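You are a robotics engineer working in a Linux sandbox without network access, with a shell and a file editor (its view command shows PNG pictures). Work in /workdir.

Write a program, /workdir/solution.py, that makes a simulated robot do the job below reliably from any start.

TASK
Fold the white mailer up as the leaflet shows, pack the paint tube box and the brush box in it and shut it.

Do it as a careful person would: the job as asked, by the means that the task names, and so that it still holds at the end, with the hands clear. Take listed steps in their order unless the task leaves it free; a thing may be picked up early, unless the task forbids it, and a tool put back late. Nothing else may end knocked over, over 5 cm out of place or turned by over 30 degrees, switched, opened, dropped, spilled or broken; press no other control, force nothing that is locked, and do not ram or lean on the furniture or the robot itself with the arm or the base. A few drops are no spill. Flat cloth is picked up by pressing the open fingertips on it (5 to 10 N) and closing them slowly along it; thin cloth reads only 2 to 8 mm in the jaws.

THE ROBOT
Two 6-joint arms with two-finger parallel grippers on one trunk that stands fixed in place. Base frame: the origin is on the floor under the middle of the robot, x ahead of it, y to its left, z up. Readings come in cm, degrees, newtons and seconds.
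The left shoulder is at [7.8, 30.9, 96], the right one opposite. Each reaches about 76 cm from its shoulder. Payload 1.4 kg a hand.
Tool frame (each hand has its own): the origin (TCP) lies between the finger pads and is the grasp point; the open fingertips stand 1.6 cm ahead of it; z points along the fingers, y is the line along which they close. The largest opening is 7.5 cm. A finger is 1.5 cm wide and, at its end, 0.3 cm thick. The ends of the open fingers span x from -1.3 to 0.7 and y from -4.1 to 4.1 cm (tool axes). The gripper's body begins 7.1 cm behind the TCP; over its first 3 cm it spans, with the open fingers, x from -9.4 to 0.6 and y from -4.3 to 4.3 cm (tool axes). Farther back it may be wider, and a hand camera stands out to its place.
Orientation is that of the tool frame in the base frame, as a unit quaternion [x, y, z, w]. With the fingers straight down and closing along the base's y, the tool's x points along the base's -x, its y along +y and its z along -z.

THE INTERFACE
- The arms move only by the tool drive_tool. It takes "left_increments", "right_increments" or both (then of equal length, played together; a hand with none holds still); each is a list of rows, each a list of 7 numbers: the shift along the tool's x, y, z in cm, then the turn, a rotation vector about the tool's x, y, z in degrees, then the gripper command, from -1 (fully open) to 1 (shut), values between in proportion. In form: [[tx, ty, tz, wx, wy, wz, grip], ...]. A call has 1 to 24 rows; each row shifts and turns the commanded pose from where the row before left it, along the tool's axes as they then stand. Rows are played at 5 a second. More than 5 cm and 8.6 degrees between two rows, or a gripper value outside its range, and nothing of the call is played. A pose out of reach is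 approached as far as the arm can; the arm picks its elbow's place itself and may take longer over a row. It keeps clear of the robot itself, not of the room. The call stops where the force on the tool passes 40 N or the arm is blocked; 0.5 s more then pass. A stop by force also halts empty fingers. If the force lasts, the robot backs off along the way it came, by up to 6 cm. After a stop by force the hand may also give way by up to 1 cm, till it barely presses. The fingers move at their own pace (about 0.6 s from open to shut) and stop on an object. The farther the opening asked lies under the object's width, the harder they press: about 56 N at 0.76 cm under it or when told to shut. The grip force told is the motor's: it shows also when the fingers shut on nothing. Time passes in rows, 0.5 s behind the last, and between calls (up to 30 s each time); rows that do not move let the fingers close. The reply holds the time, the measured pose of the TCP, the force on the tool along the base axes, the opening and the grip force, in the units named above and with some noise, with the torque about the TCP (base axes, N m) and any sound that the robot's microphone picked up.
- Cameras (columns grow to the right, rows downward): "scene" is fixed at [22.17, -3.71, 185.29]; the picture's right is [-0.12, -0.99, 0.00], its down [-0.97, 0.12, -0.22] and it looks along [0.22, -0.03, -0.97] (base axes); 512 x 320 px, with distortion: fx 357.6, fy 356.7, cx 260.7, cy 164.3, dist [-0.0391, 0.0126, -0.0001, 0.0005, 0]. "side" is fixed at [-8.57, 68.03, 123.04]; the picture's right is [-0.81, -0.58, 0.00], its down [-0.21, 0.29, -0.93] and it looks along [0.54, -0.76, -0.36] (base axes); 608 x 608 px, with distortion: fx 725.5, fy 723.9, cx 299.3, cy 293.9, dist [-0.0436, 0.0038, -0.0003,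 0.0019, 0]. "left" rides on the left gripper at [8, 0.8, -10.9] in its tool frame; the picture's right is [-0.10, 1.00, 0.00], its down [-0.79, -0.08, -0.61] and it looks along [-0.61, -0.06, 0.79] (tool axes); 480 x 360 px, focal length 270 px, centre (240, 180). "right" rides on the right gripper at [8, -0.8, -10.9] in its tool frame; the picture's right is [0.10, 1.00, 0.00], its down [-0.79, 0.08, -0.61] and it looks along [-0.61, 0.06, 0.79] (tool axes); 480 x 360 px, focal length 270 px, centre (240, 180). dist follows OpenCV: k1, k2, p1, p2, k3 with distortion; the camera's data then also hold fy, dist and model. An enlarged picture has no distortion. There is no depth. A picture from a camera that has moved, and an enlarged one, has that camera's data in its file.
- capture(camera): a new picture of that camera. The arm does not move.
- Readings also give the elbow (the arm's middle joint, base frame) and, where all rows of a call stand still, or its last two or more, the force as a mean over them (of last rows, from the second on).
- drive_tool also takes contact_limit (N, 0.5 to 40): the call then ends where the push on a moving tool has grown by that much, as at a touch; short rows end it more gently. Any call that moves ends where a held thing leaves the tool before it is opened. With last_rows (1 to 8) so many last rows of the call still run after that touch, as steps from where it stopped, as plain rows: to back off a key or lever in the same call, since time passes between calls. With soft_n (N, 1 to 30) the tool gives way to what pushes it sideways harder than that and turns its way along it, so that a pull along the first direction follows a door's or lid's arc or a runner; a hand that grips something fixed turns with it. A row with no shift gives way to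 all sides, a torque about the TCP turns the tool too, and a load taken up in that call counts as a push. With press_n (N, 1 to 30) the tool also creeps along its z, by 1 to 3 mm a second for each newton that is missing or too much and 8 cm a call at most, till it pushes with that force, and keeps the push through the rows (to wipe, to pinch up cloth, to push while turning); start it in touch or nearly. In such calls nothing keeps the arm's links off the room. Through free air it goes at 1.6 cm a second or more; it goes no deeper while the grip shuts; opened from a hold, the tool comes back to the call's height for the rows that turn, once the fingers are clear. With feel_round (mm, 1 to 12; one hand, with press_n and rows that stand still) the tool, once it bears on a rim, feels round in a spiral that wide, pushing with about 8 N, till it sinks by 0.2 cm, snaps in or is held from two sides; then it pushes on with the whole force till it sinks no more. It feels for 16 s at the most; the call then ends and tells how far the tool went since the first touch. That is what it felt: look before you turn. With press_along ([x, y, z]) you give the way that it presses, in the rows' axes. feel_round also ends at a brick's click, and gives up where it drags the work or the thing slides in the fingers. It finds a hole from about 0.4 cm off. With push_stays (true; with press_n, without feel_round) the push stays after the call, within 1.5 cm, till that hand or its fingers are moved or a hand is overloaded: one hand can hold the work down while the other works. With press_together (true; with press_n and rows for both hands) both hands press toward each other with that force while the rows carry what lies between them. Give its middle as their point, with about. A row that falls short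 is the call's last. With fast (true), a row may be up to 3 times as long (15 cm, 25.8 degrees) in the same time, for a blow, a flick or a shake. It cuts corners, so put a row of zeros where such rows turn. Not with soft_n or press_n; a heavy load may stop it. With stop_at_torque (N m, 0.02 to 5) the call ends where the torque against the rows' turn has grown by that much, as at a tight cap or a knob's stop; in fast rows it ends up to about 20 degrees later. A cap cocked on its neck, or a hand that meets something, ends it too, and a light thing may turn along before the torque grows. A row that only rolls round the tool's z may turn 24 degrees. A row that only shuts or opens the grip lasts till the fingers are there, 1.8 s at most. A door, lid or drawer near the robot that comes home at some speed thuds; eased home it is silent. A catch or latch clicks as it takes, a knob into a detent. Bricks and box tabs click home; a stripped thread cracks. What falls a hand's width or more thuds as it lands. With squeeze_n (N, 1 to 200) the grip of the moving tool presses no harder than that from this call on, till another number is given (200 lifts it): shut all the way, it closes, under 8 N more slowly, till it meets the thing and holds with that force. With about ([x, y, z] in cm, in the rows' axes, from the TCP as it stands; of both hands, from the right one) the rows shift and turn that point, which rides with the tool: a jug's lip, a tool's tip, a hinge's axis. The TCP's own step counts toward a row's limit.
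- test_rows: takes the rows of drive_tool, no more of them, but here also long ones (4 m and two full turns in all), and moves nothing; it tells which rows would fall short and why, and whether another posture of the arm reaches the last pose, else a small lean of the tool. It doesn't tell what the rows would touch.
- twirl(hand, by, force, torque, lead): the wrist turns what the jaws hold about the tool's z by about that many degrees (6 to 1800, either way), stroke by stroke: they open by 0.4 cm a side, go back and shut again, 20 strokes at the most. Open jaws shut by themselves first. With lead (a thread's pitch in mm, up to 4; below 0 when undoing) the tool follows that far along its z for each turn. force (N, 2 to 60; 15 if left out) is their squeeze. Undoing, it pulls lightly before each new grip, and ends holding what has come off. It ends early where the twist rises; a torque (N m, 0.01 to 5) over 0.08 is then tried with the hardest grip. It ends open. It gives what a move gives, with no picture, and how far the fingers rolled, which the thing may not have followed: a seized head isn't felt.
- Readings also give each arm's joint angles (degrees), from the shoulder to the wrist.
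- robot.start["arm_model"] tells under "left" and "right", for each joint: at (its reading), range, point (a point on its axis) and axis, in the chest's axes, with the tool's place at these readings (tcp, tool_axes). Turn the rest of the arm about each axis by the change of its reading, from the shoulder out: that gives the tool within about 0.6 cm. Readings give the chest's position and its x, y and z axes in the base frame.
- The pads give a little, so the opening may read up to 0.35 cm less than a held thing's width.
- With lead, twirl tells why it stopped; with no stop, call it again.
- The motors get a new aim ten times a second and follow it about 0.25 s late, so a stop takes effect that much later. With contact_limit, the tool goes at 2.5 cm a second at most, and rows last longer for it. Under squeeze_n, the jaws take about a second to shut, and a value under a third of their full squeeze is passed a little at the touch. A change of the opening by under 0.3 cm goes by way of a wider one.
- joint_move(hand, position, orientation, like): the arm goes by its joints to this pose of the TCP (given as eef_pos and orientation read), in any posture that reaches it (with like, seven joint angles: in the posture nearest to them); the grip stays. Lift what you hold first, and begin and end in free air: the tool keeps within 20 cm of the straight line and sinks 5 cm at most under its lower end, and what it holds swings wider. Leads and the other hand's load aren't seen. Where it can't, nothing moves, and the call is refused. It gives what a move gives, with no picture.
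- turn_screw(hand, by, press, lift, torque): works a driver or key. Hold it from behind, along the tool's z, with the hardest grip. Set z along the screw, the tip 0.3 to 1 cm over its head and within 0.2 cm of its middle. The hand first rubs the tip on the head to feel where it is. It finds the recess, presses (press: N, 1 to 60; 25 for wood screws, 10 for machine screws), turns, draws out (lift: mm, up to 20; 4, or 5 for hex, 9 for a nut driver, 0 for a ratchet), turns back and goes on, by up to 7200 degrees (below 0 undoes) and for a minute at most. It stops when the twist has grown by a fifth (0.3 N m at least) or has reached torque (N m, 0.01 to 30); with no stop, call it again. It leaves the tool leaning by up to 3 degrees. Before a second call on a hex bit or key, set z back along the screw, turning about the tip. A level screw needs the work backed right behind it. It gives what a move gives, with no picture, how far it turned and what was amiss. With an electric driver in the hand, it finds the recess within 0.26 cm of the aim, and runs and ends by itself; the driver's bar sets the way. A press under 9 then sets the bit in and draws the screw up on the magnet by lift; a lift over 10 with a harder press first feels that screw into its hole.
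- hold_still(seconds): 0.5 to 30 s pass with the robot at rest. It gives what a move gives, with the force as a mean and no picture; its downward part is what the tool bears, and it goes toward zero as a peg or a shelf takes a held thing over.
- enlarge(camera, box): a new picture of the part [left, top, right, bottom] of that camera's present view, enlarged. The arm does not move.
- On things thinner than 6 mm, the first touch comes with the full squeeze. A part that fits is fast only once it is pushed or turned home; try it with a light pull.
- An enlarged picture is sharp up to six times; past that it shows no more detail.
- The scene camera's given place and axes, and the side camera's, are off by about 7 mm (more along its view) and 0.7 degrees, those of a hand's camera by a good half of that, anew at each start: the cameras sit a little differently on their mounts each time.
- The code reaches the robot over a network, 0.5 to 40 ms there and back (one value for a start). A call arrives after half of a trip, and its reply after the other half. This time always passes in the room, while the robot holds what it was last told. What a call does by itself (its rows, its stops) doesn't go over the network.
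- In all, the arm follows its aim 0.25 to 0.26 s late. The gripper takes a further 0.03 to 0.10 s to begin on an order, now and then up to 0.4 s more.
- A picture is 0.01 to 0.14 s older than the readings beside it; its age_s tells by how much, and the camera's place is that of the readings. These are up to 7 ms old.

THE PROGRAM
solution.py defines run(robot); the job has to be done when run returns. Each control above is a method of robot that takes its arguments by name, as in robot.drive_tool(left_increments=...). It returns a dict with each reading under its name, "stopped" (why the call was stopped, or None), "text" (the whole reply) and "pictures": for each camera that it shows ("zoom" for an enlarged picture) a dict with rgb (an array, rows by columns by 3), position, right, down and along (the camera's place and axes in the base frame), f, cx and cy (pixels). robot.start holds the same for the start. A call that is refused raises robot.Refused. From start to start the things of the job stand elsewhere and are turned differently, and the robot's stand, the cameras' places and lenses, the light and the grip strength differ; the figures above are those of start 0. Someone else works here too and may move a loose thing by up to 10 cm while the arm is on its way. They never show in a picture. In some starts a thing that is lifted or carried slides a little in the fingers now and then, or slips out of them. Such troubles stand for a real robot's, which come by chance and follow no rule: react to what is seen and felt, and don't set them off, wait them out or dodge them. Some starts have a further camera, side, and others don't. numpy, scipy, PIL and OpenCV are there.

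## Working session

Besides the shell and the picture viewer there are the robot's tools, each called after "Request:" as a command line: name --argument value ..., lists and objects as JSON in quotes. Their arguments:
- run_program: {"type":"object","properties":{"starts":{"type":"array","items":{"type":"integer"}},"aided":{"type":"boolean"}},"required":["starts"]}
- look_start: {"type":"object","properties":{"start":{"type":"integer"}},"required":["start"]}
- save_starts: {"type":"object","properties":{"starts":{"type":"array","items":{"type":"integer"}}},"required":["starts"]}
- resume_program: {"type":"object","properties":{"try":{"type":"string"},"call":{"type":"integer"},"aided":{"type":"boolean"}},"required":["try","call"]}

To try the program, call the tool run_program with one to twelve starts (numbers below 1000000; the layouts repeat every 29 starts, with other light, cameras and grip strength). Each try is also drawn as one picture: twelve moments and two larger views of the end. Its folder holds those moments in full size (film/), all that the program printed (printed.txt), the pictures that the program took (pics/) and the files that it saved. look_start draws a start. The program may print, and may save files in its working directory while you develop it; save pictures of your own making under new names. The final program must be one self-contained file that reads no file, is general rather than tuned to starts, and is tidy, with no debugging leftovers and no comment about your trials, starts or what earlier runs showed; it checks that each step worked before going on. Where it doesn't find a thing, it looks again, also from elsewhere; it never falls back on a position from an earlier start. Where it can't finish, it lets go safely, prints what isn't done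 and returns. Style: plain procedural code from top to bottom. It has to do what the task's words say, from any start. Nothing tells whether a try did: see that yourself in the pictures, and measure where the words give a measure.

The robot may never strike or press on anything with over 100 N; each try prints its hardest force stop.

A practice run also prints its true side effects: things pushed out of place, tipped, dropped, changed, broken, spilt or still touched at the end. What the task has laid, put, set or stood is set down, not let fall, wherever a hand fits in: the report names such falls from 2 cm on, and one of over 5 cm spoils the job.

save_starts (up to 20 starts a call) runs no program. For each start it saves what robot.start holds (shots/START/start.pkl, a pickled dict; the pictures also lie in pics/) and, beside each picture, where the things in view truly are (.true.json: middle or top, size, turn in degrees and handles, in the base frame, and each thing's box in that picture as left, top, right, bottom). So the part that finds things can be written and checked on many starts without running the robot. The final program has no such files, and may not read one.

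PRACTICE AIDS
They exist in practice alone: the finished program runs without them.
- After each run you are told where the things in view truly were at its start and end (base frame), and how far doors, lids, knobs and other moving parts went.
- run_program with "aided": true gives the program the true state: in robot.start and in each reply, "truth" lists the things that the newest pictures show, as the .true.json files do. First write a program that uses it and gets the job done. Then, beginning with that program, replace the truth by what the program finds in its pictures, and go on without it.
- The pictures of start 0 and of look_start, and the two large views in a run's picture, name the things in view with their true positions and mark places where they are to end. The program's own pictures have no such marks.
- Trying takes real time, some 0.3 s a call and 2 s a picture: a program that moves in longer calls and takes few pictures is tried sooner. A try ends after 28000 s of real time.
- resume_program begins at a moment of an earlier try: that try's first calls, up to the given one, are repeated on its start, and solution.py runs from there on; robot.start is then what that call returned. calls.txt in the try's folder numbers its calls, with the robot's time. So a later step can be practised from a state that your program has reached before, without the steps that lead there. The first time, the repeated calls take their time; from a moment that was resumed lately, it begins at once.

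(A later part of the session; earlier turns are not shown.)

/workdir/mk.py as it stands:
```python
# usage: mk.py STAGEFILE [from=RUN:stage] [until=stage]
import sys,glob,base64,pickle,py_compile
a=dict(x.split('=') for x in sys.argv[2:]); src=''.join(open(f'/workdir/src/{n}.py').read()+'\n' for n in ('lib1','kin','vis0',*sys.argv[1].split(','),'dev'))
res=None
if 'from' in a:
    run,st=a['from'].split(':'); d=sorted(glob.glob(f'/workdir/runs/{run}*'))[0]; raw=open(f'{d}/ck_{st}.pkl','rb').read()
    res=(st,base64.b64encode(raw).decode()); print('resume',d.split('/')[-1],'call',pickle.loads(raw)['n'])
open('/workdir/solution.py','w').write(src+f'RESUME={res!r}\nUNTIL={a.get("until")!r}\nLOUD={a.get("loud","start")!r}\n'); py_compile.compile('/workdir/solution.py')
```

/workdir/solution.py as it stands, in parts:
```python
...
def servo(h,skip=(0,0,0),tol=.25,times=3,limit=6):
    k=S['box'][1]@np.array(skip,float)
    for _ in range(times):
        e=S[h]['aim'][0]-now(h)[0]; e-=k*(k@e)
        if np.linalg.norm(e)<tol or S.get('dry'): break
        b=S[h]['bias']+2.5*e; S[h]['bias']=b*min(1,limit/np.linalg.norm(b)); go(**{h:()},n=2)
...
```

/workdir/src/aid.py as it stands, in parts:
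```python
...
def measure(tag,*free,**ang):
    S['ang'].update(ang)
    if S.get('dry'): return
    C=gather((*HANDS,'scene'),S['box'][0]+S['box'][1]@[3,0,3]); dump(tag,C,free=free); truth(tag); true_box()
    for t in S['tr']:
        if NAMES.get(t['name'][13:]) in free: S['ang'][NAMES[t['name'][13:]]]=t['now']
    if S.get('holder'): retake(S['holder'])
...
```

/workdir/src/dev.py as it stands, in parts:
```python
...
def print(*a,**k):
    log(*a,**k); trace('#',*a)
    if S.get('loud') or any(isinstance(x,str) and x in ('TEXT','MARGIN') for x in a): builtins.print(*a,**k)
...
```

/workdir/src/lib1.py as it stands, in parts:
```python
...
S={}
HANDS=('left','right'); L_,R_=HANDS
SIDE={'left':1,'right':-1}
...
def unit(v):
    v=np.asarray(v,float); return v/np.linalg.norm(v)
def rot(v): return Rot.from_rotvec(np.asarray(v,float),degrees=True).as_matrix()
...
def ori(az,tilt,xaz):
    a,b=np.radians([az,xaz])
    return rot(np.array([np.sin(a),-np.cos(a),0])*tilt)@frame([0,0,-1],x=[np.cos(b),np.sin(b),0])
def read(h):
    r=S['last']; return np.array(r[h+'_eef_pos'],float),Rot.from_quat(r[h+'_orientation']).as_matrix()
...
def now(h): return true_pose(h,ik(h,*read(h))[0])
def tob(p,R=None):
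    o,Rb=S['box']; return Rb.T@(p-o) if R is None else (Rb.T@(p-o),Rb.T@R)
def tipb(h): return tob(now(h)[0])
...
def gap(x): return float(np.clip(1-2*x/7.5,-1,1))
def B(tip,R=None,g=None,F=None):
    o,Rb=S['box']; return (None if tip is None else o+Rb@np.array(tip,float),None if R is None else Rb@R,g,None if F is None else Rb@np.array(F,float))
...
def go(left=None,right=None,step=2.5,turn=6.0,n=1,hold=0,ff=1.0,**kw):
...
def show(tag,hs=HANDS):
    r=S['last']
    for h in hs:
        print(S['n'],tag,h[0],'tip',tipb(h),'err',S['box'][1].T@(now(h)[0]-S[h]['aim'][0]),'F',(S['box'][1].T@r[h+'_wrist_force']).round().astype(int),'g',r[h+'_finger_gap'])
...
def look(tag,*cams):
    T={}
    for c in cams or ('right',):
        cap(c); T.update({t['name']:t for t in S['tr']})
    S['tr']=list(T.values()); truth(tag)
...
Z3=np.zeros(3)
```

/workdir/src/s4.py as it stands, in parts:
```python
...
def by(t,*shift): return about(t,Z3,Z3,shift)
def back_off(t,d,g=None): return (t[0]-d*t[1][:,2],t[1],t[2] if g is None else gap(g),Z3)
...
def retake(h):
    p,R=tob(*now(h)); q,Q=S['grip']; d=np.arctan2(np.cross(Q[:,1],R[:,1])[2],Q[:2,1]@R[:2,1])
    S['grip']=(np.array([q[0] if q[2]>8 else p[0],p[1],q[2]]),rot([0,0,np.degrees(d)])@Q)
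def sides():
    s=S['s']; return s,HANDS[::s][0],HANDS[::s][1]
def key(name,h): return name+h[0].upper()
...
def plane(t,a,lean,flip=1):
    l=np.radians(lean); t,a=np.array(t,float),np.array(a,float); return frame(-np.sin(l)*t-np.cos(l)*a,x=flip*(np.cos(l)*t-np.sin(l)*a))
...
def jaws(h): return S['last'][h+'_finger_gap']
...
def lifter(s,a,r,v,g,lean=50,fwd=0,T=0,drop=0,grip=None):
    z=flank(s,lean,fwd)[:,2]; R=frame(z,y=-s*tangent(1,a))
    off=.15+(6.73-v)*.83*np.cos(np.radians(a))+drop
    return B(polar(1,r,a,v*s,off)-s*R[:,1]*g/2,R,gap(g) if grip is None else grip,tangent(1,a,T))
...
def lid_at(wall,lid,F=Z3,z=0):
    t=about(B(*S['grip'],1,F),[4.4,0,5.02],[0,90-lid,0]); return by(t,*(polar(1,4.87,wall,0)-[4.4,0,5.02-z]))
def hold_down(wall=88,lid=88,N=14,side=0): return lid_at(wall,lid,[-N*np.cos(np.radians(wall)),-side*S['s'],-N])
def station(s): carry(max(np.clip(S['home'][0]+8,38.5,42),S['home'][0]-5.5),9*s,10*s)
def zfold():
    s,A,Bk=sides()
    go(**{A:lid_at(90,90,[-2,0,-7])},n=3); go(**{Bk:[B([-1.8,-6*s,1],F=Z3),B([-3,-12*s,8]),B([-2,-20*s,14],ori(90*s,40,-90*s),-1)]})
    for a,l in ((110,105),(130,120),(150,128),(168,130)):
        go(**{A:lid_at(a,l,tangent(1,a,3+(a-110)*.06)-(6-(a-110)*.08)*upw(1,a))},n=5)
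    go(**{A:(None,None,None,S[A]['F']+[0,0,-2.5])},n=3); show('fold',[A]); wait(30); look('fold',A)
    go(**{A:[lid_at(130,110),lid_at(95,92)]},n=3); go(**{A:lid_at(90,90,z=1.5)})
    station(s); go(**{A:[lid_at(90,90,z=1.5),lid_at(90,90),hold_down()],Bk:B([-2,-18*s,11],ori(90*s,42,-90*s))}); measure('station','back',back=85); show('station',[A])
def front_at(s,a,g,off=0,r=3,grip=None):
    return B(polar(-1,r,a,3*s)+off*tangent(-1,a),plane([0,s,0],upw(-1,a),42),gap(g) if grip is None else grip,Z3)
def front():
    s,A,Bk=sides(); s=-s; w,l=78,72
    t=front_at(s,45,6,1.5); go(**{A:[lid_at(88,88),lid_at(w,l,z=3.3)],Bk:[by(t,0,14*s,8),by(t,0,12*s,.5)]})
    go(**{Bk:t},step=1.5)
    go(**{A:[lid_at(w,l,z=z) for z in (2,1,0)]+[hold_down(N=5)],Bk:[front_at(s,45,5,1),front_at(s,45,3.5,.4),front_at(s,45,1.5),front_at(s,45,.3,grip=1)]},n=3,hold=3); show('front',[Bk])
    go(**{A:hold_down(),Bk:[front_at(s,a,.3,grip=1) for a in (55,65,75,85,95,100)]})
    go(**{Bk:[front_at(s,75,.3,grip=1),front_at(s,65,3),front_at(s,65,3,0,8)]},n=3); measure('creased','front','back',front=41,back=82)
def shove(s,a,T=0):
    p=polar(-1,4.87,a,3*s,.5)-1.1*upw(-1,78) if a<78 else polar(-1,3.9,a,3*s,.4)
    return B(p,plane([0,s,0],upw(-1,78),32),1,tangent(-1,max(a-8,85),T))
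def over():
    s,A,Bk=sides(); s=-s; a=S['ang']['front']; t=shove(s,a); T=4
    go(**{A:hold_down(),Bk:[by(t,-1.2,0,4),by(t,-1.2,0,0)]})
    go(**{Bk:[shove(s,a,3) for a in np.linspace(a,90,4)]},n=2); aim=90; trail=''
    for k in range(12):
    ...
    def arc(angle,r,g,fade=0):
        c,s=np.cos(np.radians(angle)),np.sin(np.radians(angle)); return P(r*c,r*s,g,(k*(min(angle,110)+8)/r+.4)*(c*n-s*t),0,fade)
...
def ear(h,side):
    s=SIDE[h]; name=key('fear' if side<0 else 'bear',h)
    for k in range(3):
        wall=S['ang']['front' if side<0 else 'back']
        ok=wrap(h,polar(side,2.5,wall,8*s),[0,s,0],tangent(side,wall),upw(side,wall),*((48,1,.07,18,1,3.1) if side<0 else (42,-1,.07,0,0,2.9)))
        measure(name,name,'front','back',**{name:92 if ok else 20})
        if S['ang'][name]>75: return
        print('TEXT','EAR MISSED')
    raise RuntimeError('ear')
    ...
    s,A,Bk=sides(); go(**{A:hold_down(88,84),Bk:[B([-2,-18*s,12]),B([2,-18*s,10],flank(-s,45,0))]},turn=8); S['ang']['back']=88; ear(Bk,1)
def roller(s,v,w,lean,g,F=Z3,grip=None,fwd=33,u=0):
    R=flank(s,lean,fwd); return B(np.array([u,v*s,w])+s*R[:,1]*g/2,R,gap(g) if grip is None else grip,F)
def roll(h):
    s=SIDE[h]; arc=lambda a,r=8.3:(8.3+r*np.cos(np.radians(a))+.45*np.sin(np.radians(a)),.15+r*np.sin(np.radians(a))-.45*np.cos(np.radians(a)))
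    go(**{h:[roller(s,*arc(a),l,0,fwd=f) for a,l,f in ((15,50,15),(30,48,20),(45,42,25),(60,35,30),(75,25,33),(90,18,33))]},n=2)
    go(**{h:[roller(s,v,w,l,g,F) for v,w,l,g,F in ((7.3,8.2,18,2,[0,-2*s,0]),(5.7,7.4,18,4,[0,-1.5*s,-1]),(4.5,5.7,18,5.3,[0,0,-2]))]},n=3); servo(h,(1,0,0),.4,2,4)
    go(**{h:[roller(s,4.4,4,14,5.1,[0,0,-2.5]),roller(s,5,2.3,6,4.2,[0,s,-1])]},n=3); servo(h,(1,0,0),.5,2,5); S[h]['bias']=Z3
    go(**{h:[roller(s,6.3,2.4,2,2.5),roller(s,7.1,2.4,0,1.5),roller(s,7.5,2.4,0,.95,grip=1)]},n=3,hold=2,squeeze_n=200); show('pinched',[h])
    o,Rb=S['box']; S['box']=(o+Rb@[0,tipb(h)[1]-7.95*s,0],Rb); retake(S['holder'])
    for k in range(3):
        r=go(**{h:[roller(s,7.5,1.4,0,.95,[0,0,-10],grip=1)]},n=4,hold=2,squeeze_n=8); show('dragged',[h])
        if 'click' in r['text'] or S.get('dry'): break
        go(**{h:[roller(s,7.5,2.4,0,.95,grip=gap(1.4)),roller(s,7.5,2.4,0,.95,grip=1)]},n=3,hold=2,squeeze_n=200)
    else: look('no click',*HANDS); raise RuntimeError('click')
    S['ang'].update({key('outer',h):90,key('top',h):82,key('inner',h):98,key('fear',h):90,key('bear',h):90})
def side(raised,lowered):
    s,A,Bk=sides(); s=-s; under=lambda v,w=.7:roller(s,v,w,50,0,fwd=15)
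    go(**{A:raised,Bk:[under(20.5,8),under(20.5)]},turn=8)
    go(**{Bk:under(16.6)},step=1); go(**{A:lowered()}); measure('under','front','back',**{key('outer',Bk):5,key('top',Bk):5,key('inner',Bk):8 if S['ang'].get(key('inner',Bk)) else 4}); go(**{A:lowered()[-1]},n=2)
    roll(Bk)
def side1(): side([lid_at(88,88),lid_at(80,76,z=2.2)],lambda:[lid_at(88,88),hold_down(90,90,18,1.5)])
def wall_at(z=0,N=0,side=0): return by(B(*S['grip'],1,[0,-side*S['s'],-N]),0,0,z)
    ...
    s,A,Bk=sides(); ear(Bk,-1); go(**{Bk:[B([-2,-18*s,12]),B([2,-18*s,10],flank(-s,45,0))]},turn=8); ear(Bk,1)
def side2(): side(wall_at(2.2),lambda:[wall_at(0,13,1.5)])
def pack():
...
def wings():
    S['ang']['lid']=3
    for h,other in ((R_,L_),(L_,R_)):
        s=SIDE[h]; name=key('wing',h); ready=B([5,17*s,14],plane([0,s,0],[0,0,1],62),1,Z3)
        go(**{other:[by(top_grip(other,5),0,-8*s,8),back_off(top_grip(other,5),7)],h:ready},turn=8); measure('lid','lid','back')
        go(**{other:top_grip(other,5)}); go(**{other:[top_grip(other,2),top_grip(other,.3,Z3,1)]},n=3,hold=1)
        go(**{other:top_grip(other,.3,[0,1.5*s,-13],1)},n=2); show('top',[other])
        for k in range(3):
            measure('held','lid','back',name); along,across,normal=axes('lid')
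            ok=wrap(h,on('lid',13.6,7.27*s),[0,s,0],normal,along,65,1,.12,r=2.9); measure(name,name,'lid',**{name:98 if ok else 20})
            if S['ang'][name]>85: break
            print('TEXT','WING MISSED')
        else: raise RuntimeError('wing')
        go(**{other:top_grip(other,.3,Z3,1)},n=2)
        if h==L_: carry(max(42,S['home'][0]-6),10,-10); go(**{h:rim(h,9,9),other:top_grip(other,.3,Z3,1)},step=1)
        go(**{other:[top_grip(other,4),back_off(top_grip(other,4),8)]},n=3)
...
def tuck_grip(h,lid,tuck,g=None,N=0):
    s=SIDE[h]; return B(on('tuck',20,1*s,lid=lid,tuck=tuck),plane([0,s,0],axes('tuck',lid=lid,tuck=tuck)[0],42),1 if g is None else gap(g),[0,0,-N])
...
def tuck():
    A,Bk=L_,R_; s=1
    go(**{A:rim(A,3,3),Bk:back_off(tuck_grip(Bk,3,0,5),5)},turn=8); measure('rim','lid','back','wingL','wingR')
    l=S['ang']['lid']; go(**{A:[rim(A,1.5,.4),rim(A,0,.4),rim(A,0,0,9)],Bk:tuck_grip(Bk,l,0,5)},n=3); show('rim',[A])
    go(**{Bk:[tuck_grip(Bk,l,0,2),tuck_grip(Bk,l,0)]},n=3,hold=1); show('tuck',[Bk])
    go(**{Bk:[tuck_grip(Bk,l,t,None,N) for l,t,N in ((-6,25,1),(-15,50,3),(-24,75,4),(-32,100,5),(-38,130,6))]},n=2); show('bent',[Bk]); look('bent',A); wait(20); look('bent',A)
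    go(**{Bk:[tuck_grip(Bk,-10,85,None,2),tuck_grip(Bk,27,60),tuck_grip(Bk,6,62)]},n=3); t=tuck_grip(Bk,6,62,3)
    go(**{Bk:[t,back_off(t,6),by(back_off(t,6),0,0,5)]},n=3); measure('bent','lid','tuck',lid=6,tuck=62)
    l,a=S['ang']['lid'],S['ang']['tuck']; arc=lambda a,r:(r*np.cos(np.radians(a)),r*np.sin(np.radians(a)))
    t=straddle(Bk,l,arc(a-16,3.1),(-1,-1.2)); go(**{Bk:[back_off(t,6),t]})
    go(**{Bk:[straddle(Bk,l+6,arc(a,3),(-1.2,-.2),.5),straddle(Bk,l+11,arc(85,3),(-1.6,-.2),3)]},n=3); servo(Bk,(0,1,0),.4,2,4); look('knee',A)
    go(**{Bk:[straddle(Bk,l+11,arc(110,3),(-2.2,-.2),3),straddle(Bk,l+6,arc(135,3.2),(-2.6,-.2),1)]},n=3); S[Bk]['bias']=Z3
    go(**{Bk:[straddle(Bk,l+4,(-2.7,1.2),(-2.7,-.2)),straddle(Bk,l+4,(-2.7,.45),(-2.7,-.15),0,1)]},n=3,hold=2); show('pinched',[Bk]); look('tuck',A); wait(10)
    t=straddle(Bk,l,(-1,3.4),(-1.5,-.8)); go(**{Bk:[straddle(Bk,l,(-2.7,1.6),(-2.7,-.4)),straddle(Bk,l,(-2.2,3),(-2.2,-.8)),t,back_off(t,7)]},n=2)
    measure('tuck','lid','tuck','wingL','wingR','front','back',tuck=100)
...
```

```bash
cd /workdir; cp src/s4.py src/s5.py; python3 - <<'E'
import re
s=open('src/s5.py').read()
def sub(name,new):
    global s
    a=s.index('def '+name+'('); b=s.index('\ndef ',a)+1
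    s=s[:a]+new.lstrip('\n')+s[b:]
sub('wrap','''
def wrap(h,o,t,n,a,lean,flip,push=1.2,lead=0,low=0,r=2.6,pinch=2):
    o,t,n,a=[np.array(x,float) for x in (o,t,n,a)]; R=plane(t,a,lean,flip)
    def P(T,N,g,f=0,fade=0,back=0,grip=None): return B(o+T*t+(N-g/2)*n-back*R[:,2]-fade*low*a,rot(np.cross(n,a)*lead*fade)@R,gap(g) if grip is None else grip,f*unit(T*n-N*t))
    go(**{h:[P(r,-2,0,0,1,6),P(r,-2,0,0,1)]},turn=8)
    go(**{h:[P(T,N,0,push,1) for T,N in ((r,-.3),(.9*r,.43*r),(.6*r,.78*r))]},n=2)
    go(**{h:[P(1.2,2.2,.55*min(j,8),push,max(0,1-j/8),0,gap(.55*(j-1))) for j in range(1,10)]})
    go(**{h:[P(.3,2.5,4.4,push),P(-.8,2.5,4.4,push),P(-1.7,2.4,3.6,push),P(-2.6,2.3,3)]},n=2)
    go(**{h:[P(-2.6,1.4,1.9),P(-2.6,.6,.9),P(-2.6,.45,.6,grip=1)]},n=2,hold=pinch); show('pinched',[h])
    ok=jaws(h)>.33 or S.get('dry')
    go(**{h:[P(-2.6,1.4,2),P(-2.6,2.4,4),P(1,2.6,4.4),P(3,2.6,4.4,0,0,5)]},n=2)
    return ok
''')
s=s.replace("((48,1,.07,18,1,3.1) if side<0 else (42,-1,.07,0,0,2.9))","((48,1,1.3,18,1,2.9) if side<0 else (42,-1,1.1))").replace("along,65,1,.12,r=2.9)","along,65,1,1.5)")
sub('roll','''
def roll(h):
    s=SIDE[h]; arc=lambda a,r=8.3:(8.3+r*np.cos(np.radians(a))+.45*np.sin(np.radians(a)),.15+r*np.sin(np.radians(a))-.45*np.cos(np.radians(a)))
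    go(**{h:[roller(s,*arc(a),l,0,fwd=f) for a,l,f in ((15,50,15),(30,48,20),(45,42,26),(60,35,33),(75,25,38),(90,18,39))]},n=2)
    go(**{h:[roller(s,v,w,l,g,F) for v,w,l,g,F in ((7.4,8.1,18,2,[0,-2*s,0]),(5.8,7.3,18,4,[0,-1.5*s,-1]),(4.7,5.6,18,5.1,[0,0,-2]))]},n=3)
    go(**{h:[roller(s,4.6,4,14,4.9,[0,0,-2.5]),roller(s,5.1,2.3,6,4.1,[0,.5*s,-1])]},n=3)
    go(**{h:[roller(s,6.3,2.4,2,2.5),roller(s,7.1,2.4,0,1.5),roller(s,7.5,2.4,0,.95,grip=1)]},n=3,hold=2,squeeze_n=200); show('pinched',[h])
    o,Rb=S['box']; S['box']=(o+Rb@[0,tipb(h)[1]-7.95*s,0],Rb); retake(S['holder'])
    for k in range(3):
        r=go(**{h:[roller(s,7.5,1.4,0,.95,[0,0,-10],grip=1)]},n=4,hold=2,squeeze_n=8); show('dragged',[h])
        if 'click' in r or S.get('dry'): break
        go(**{h:[roller(s,7.5,2.4,0,.95,grip=gap(1.4)),roller(s,7.5,2.4,0,.95,grip=1)]},n=3,hold=2,squeeze_n=200)
    else: look('no click',*HANDS); raise RuntimeError('click')
    S['ang'].update({key('outer',h):90,key('top',h):82,key('inner',h):98,key('fear',h):90,key('bear',h):90})
''')
s=s.replace("grip=None,fwd=33,u=0):","grip=None,fwd=39,u=.2):").replace("hold_down(90,90,18,1.5)","hold_down(89,88,16,1)")
# regrip logic
s=s.replace("def station(s):",'''def regrip():
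    s,A,Bk=sides(); t=(*now(A),gap(3.5),Z3)
    for k in range(3):
        go(**{A:(None,None,None,Z3)},n=2)
        if jaws(A)>.1 or S.get('dry'): go(**{A:t},n=3)
        else: go(**{A:[back_off(t,7,0),back_off(t,7,6)]}); print('TEXT','LID LOST')
        S['holder']=None; measure('regrip','back','lid'); l=np.clip(S['ang']['back']+S['ang']['lid'],70,105); w=S['ang']['back']
        S['grip']=(np.array([4.4,1.5*s,11.2]),tob(*lifter(s,90,11.2,1.5,0,55)[:2])[1]); t=lid_at(w,l)
        go(**{A:(*t[:2],None,Z3)},n=3); go(**{A:[(*t[:2],gap(1.5),Z3),t]},n=2,hold=1); S['holder']=A
        if jaws(A)>.1 or S.get('dry'): return
    raise RuntimeError('regrip')
def slid():
    A=sides()[1]; d=tipb(A)[2]-tob(S[A]['aim'][0])[2]
    if (jaws(A)<.1 or abs(d)>.8) and not S.get('dry'): print('TEXT','SLID',d,jaws(A)); return True
def station(s):''')
s=s.replace("go(**{A:[lid_at(90,90,z=1.5),lid_at(90,90),hold_down()],Bk:B([-2,-18*s,11],ori(90*s,42,-90*s))}); measure('station','back',back=85); show('station',[A])","go(**{A:[lid_at(90,90,z=1.5),lid_at(88,88)],Bk:B([-2,-18*s,11],ori(90*s,42,-90*s))}); S['ang'].update(back=85,lid=0); regrip()")
sub('front','''
def front():
    s,A,Bk=sides(); s=-s
    for k in range(4):
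        w=np.clip(S['ang']['back']-5,70,84); l=w-6
        t=front_at(s,45,6.6,1.8); go(**{A:[lid_at(88,88),lid_at(w,l,z=3.3)],Bk:[by(t,1,14*s,8),by(t,1,12*s,.3)]})
        go(**{Bk:[by(t,.6,6*s,0),t]},step=1.5); look('entered',Bk)
        go(**{A:[lid_at(w,l,z=z) for z in (2,1,0)]+[hold_down(N=3)],Bk:[front_at(s,45,5,1),front_at(s,45,3.5,.4),front_at(s,45,1.5),front_at(s,45,.3,grip=1)]},n=3,hold=3); show('front')
        if not slid() and (jaws(Bk)>.1 or S.get('dry')): break
        t=front_at(s,45,4); go(**{Bk:[t,by(t,-1,12*s,1),by(t,0,14*s,8)]}); print('TEXT','FRONT MISSED'); regrip()
    else: raise RuntimeError('front')
    go(**{A:hold_down(),Bk:[front_at(s,a,.3,grip=1) for a in (55,65,75,85,95,100)]})
    go(**{Bk:[front_at(s,75,.3,grip=1),front_at(s,65,3),front_at(s,65,3,0,8)]},n=3); measure('creased','front','back',front=41,back=82)
''')
s=s.replace("go(**{Bk:under(16.6)},step=1); go(**{A:lowered()}); measure(","go(**{Bk:under(16.6)},step=1); go(**{A:lowered()[0]},hold=1)\n    if slid() and S['grip'][0][2]>8: regrip()\n    go(**{A:lowered()[-1]},n=3); measure(").replace("lambda:[lid_at(88,88),hold_down(89","lambda:[hold_down(88,88,3),hold_down(89").replace("lambda:[wall_at(0,13,1.5)]","lambda:[wall_at(0,3),wall_at(0,13,1.5)]")
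s=s.replace("; servo(Bk,(0,1,0),.4,2,4); look('knee',A)","; look('knee',A)").replace("; S[Bk]['bias']=Z3","").replace("tuck_grip(Bk,27,60)","tuck_grip(Bk,20,55)").replace("(-32,100,5),(-38,130,6)","(-32,100,5),(-36,127,6)")
open('src/s5.py','w').write(s)
E
grep -n "servo\|bias" src/s5.py src/lib1.py; python3 mk.py aid,s5 loud=tuck; python3 tools/dry.py 0 7
```

```text
start 0 [41.1 -4.9] rows 1313 calls 204
start 7 [28.4  5. ] rows 1336 calls 210
   side2:0 hh 1.4 wrists
```

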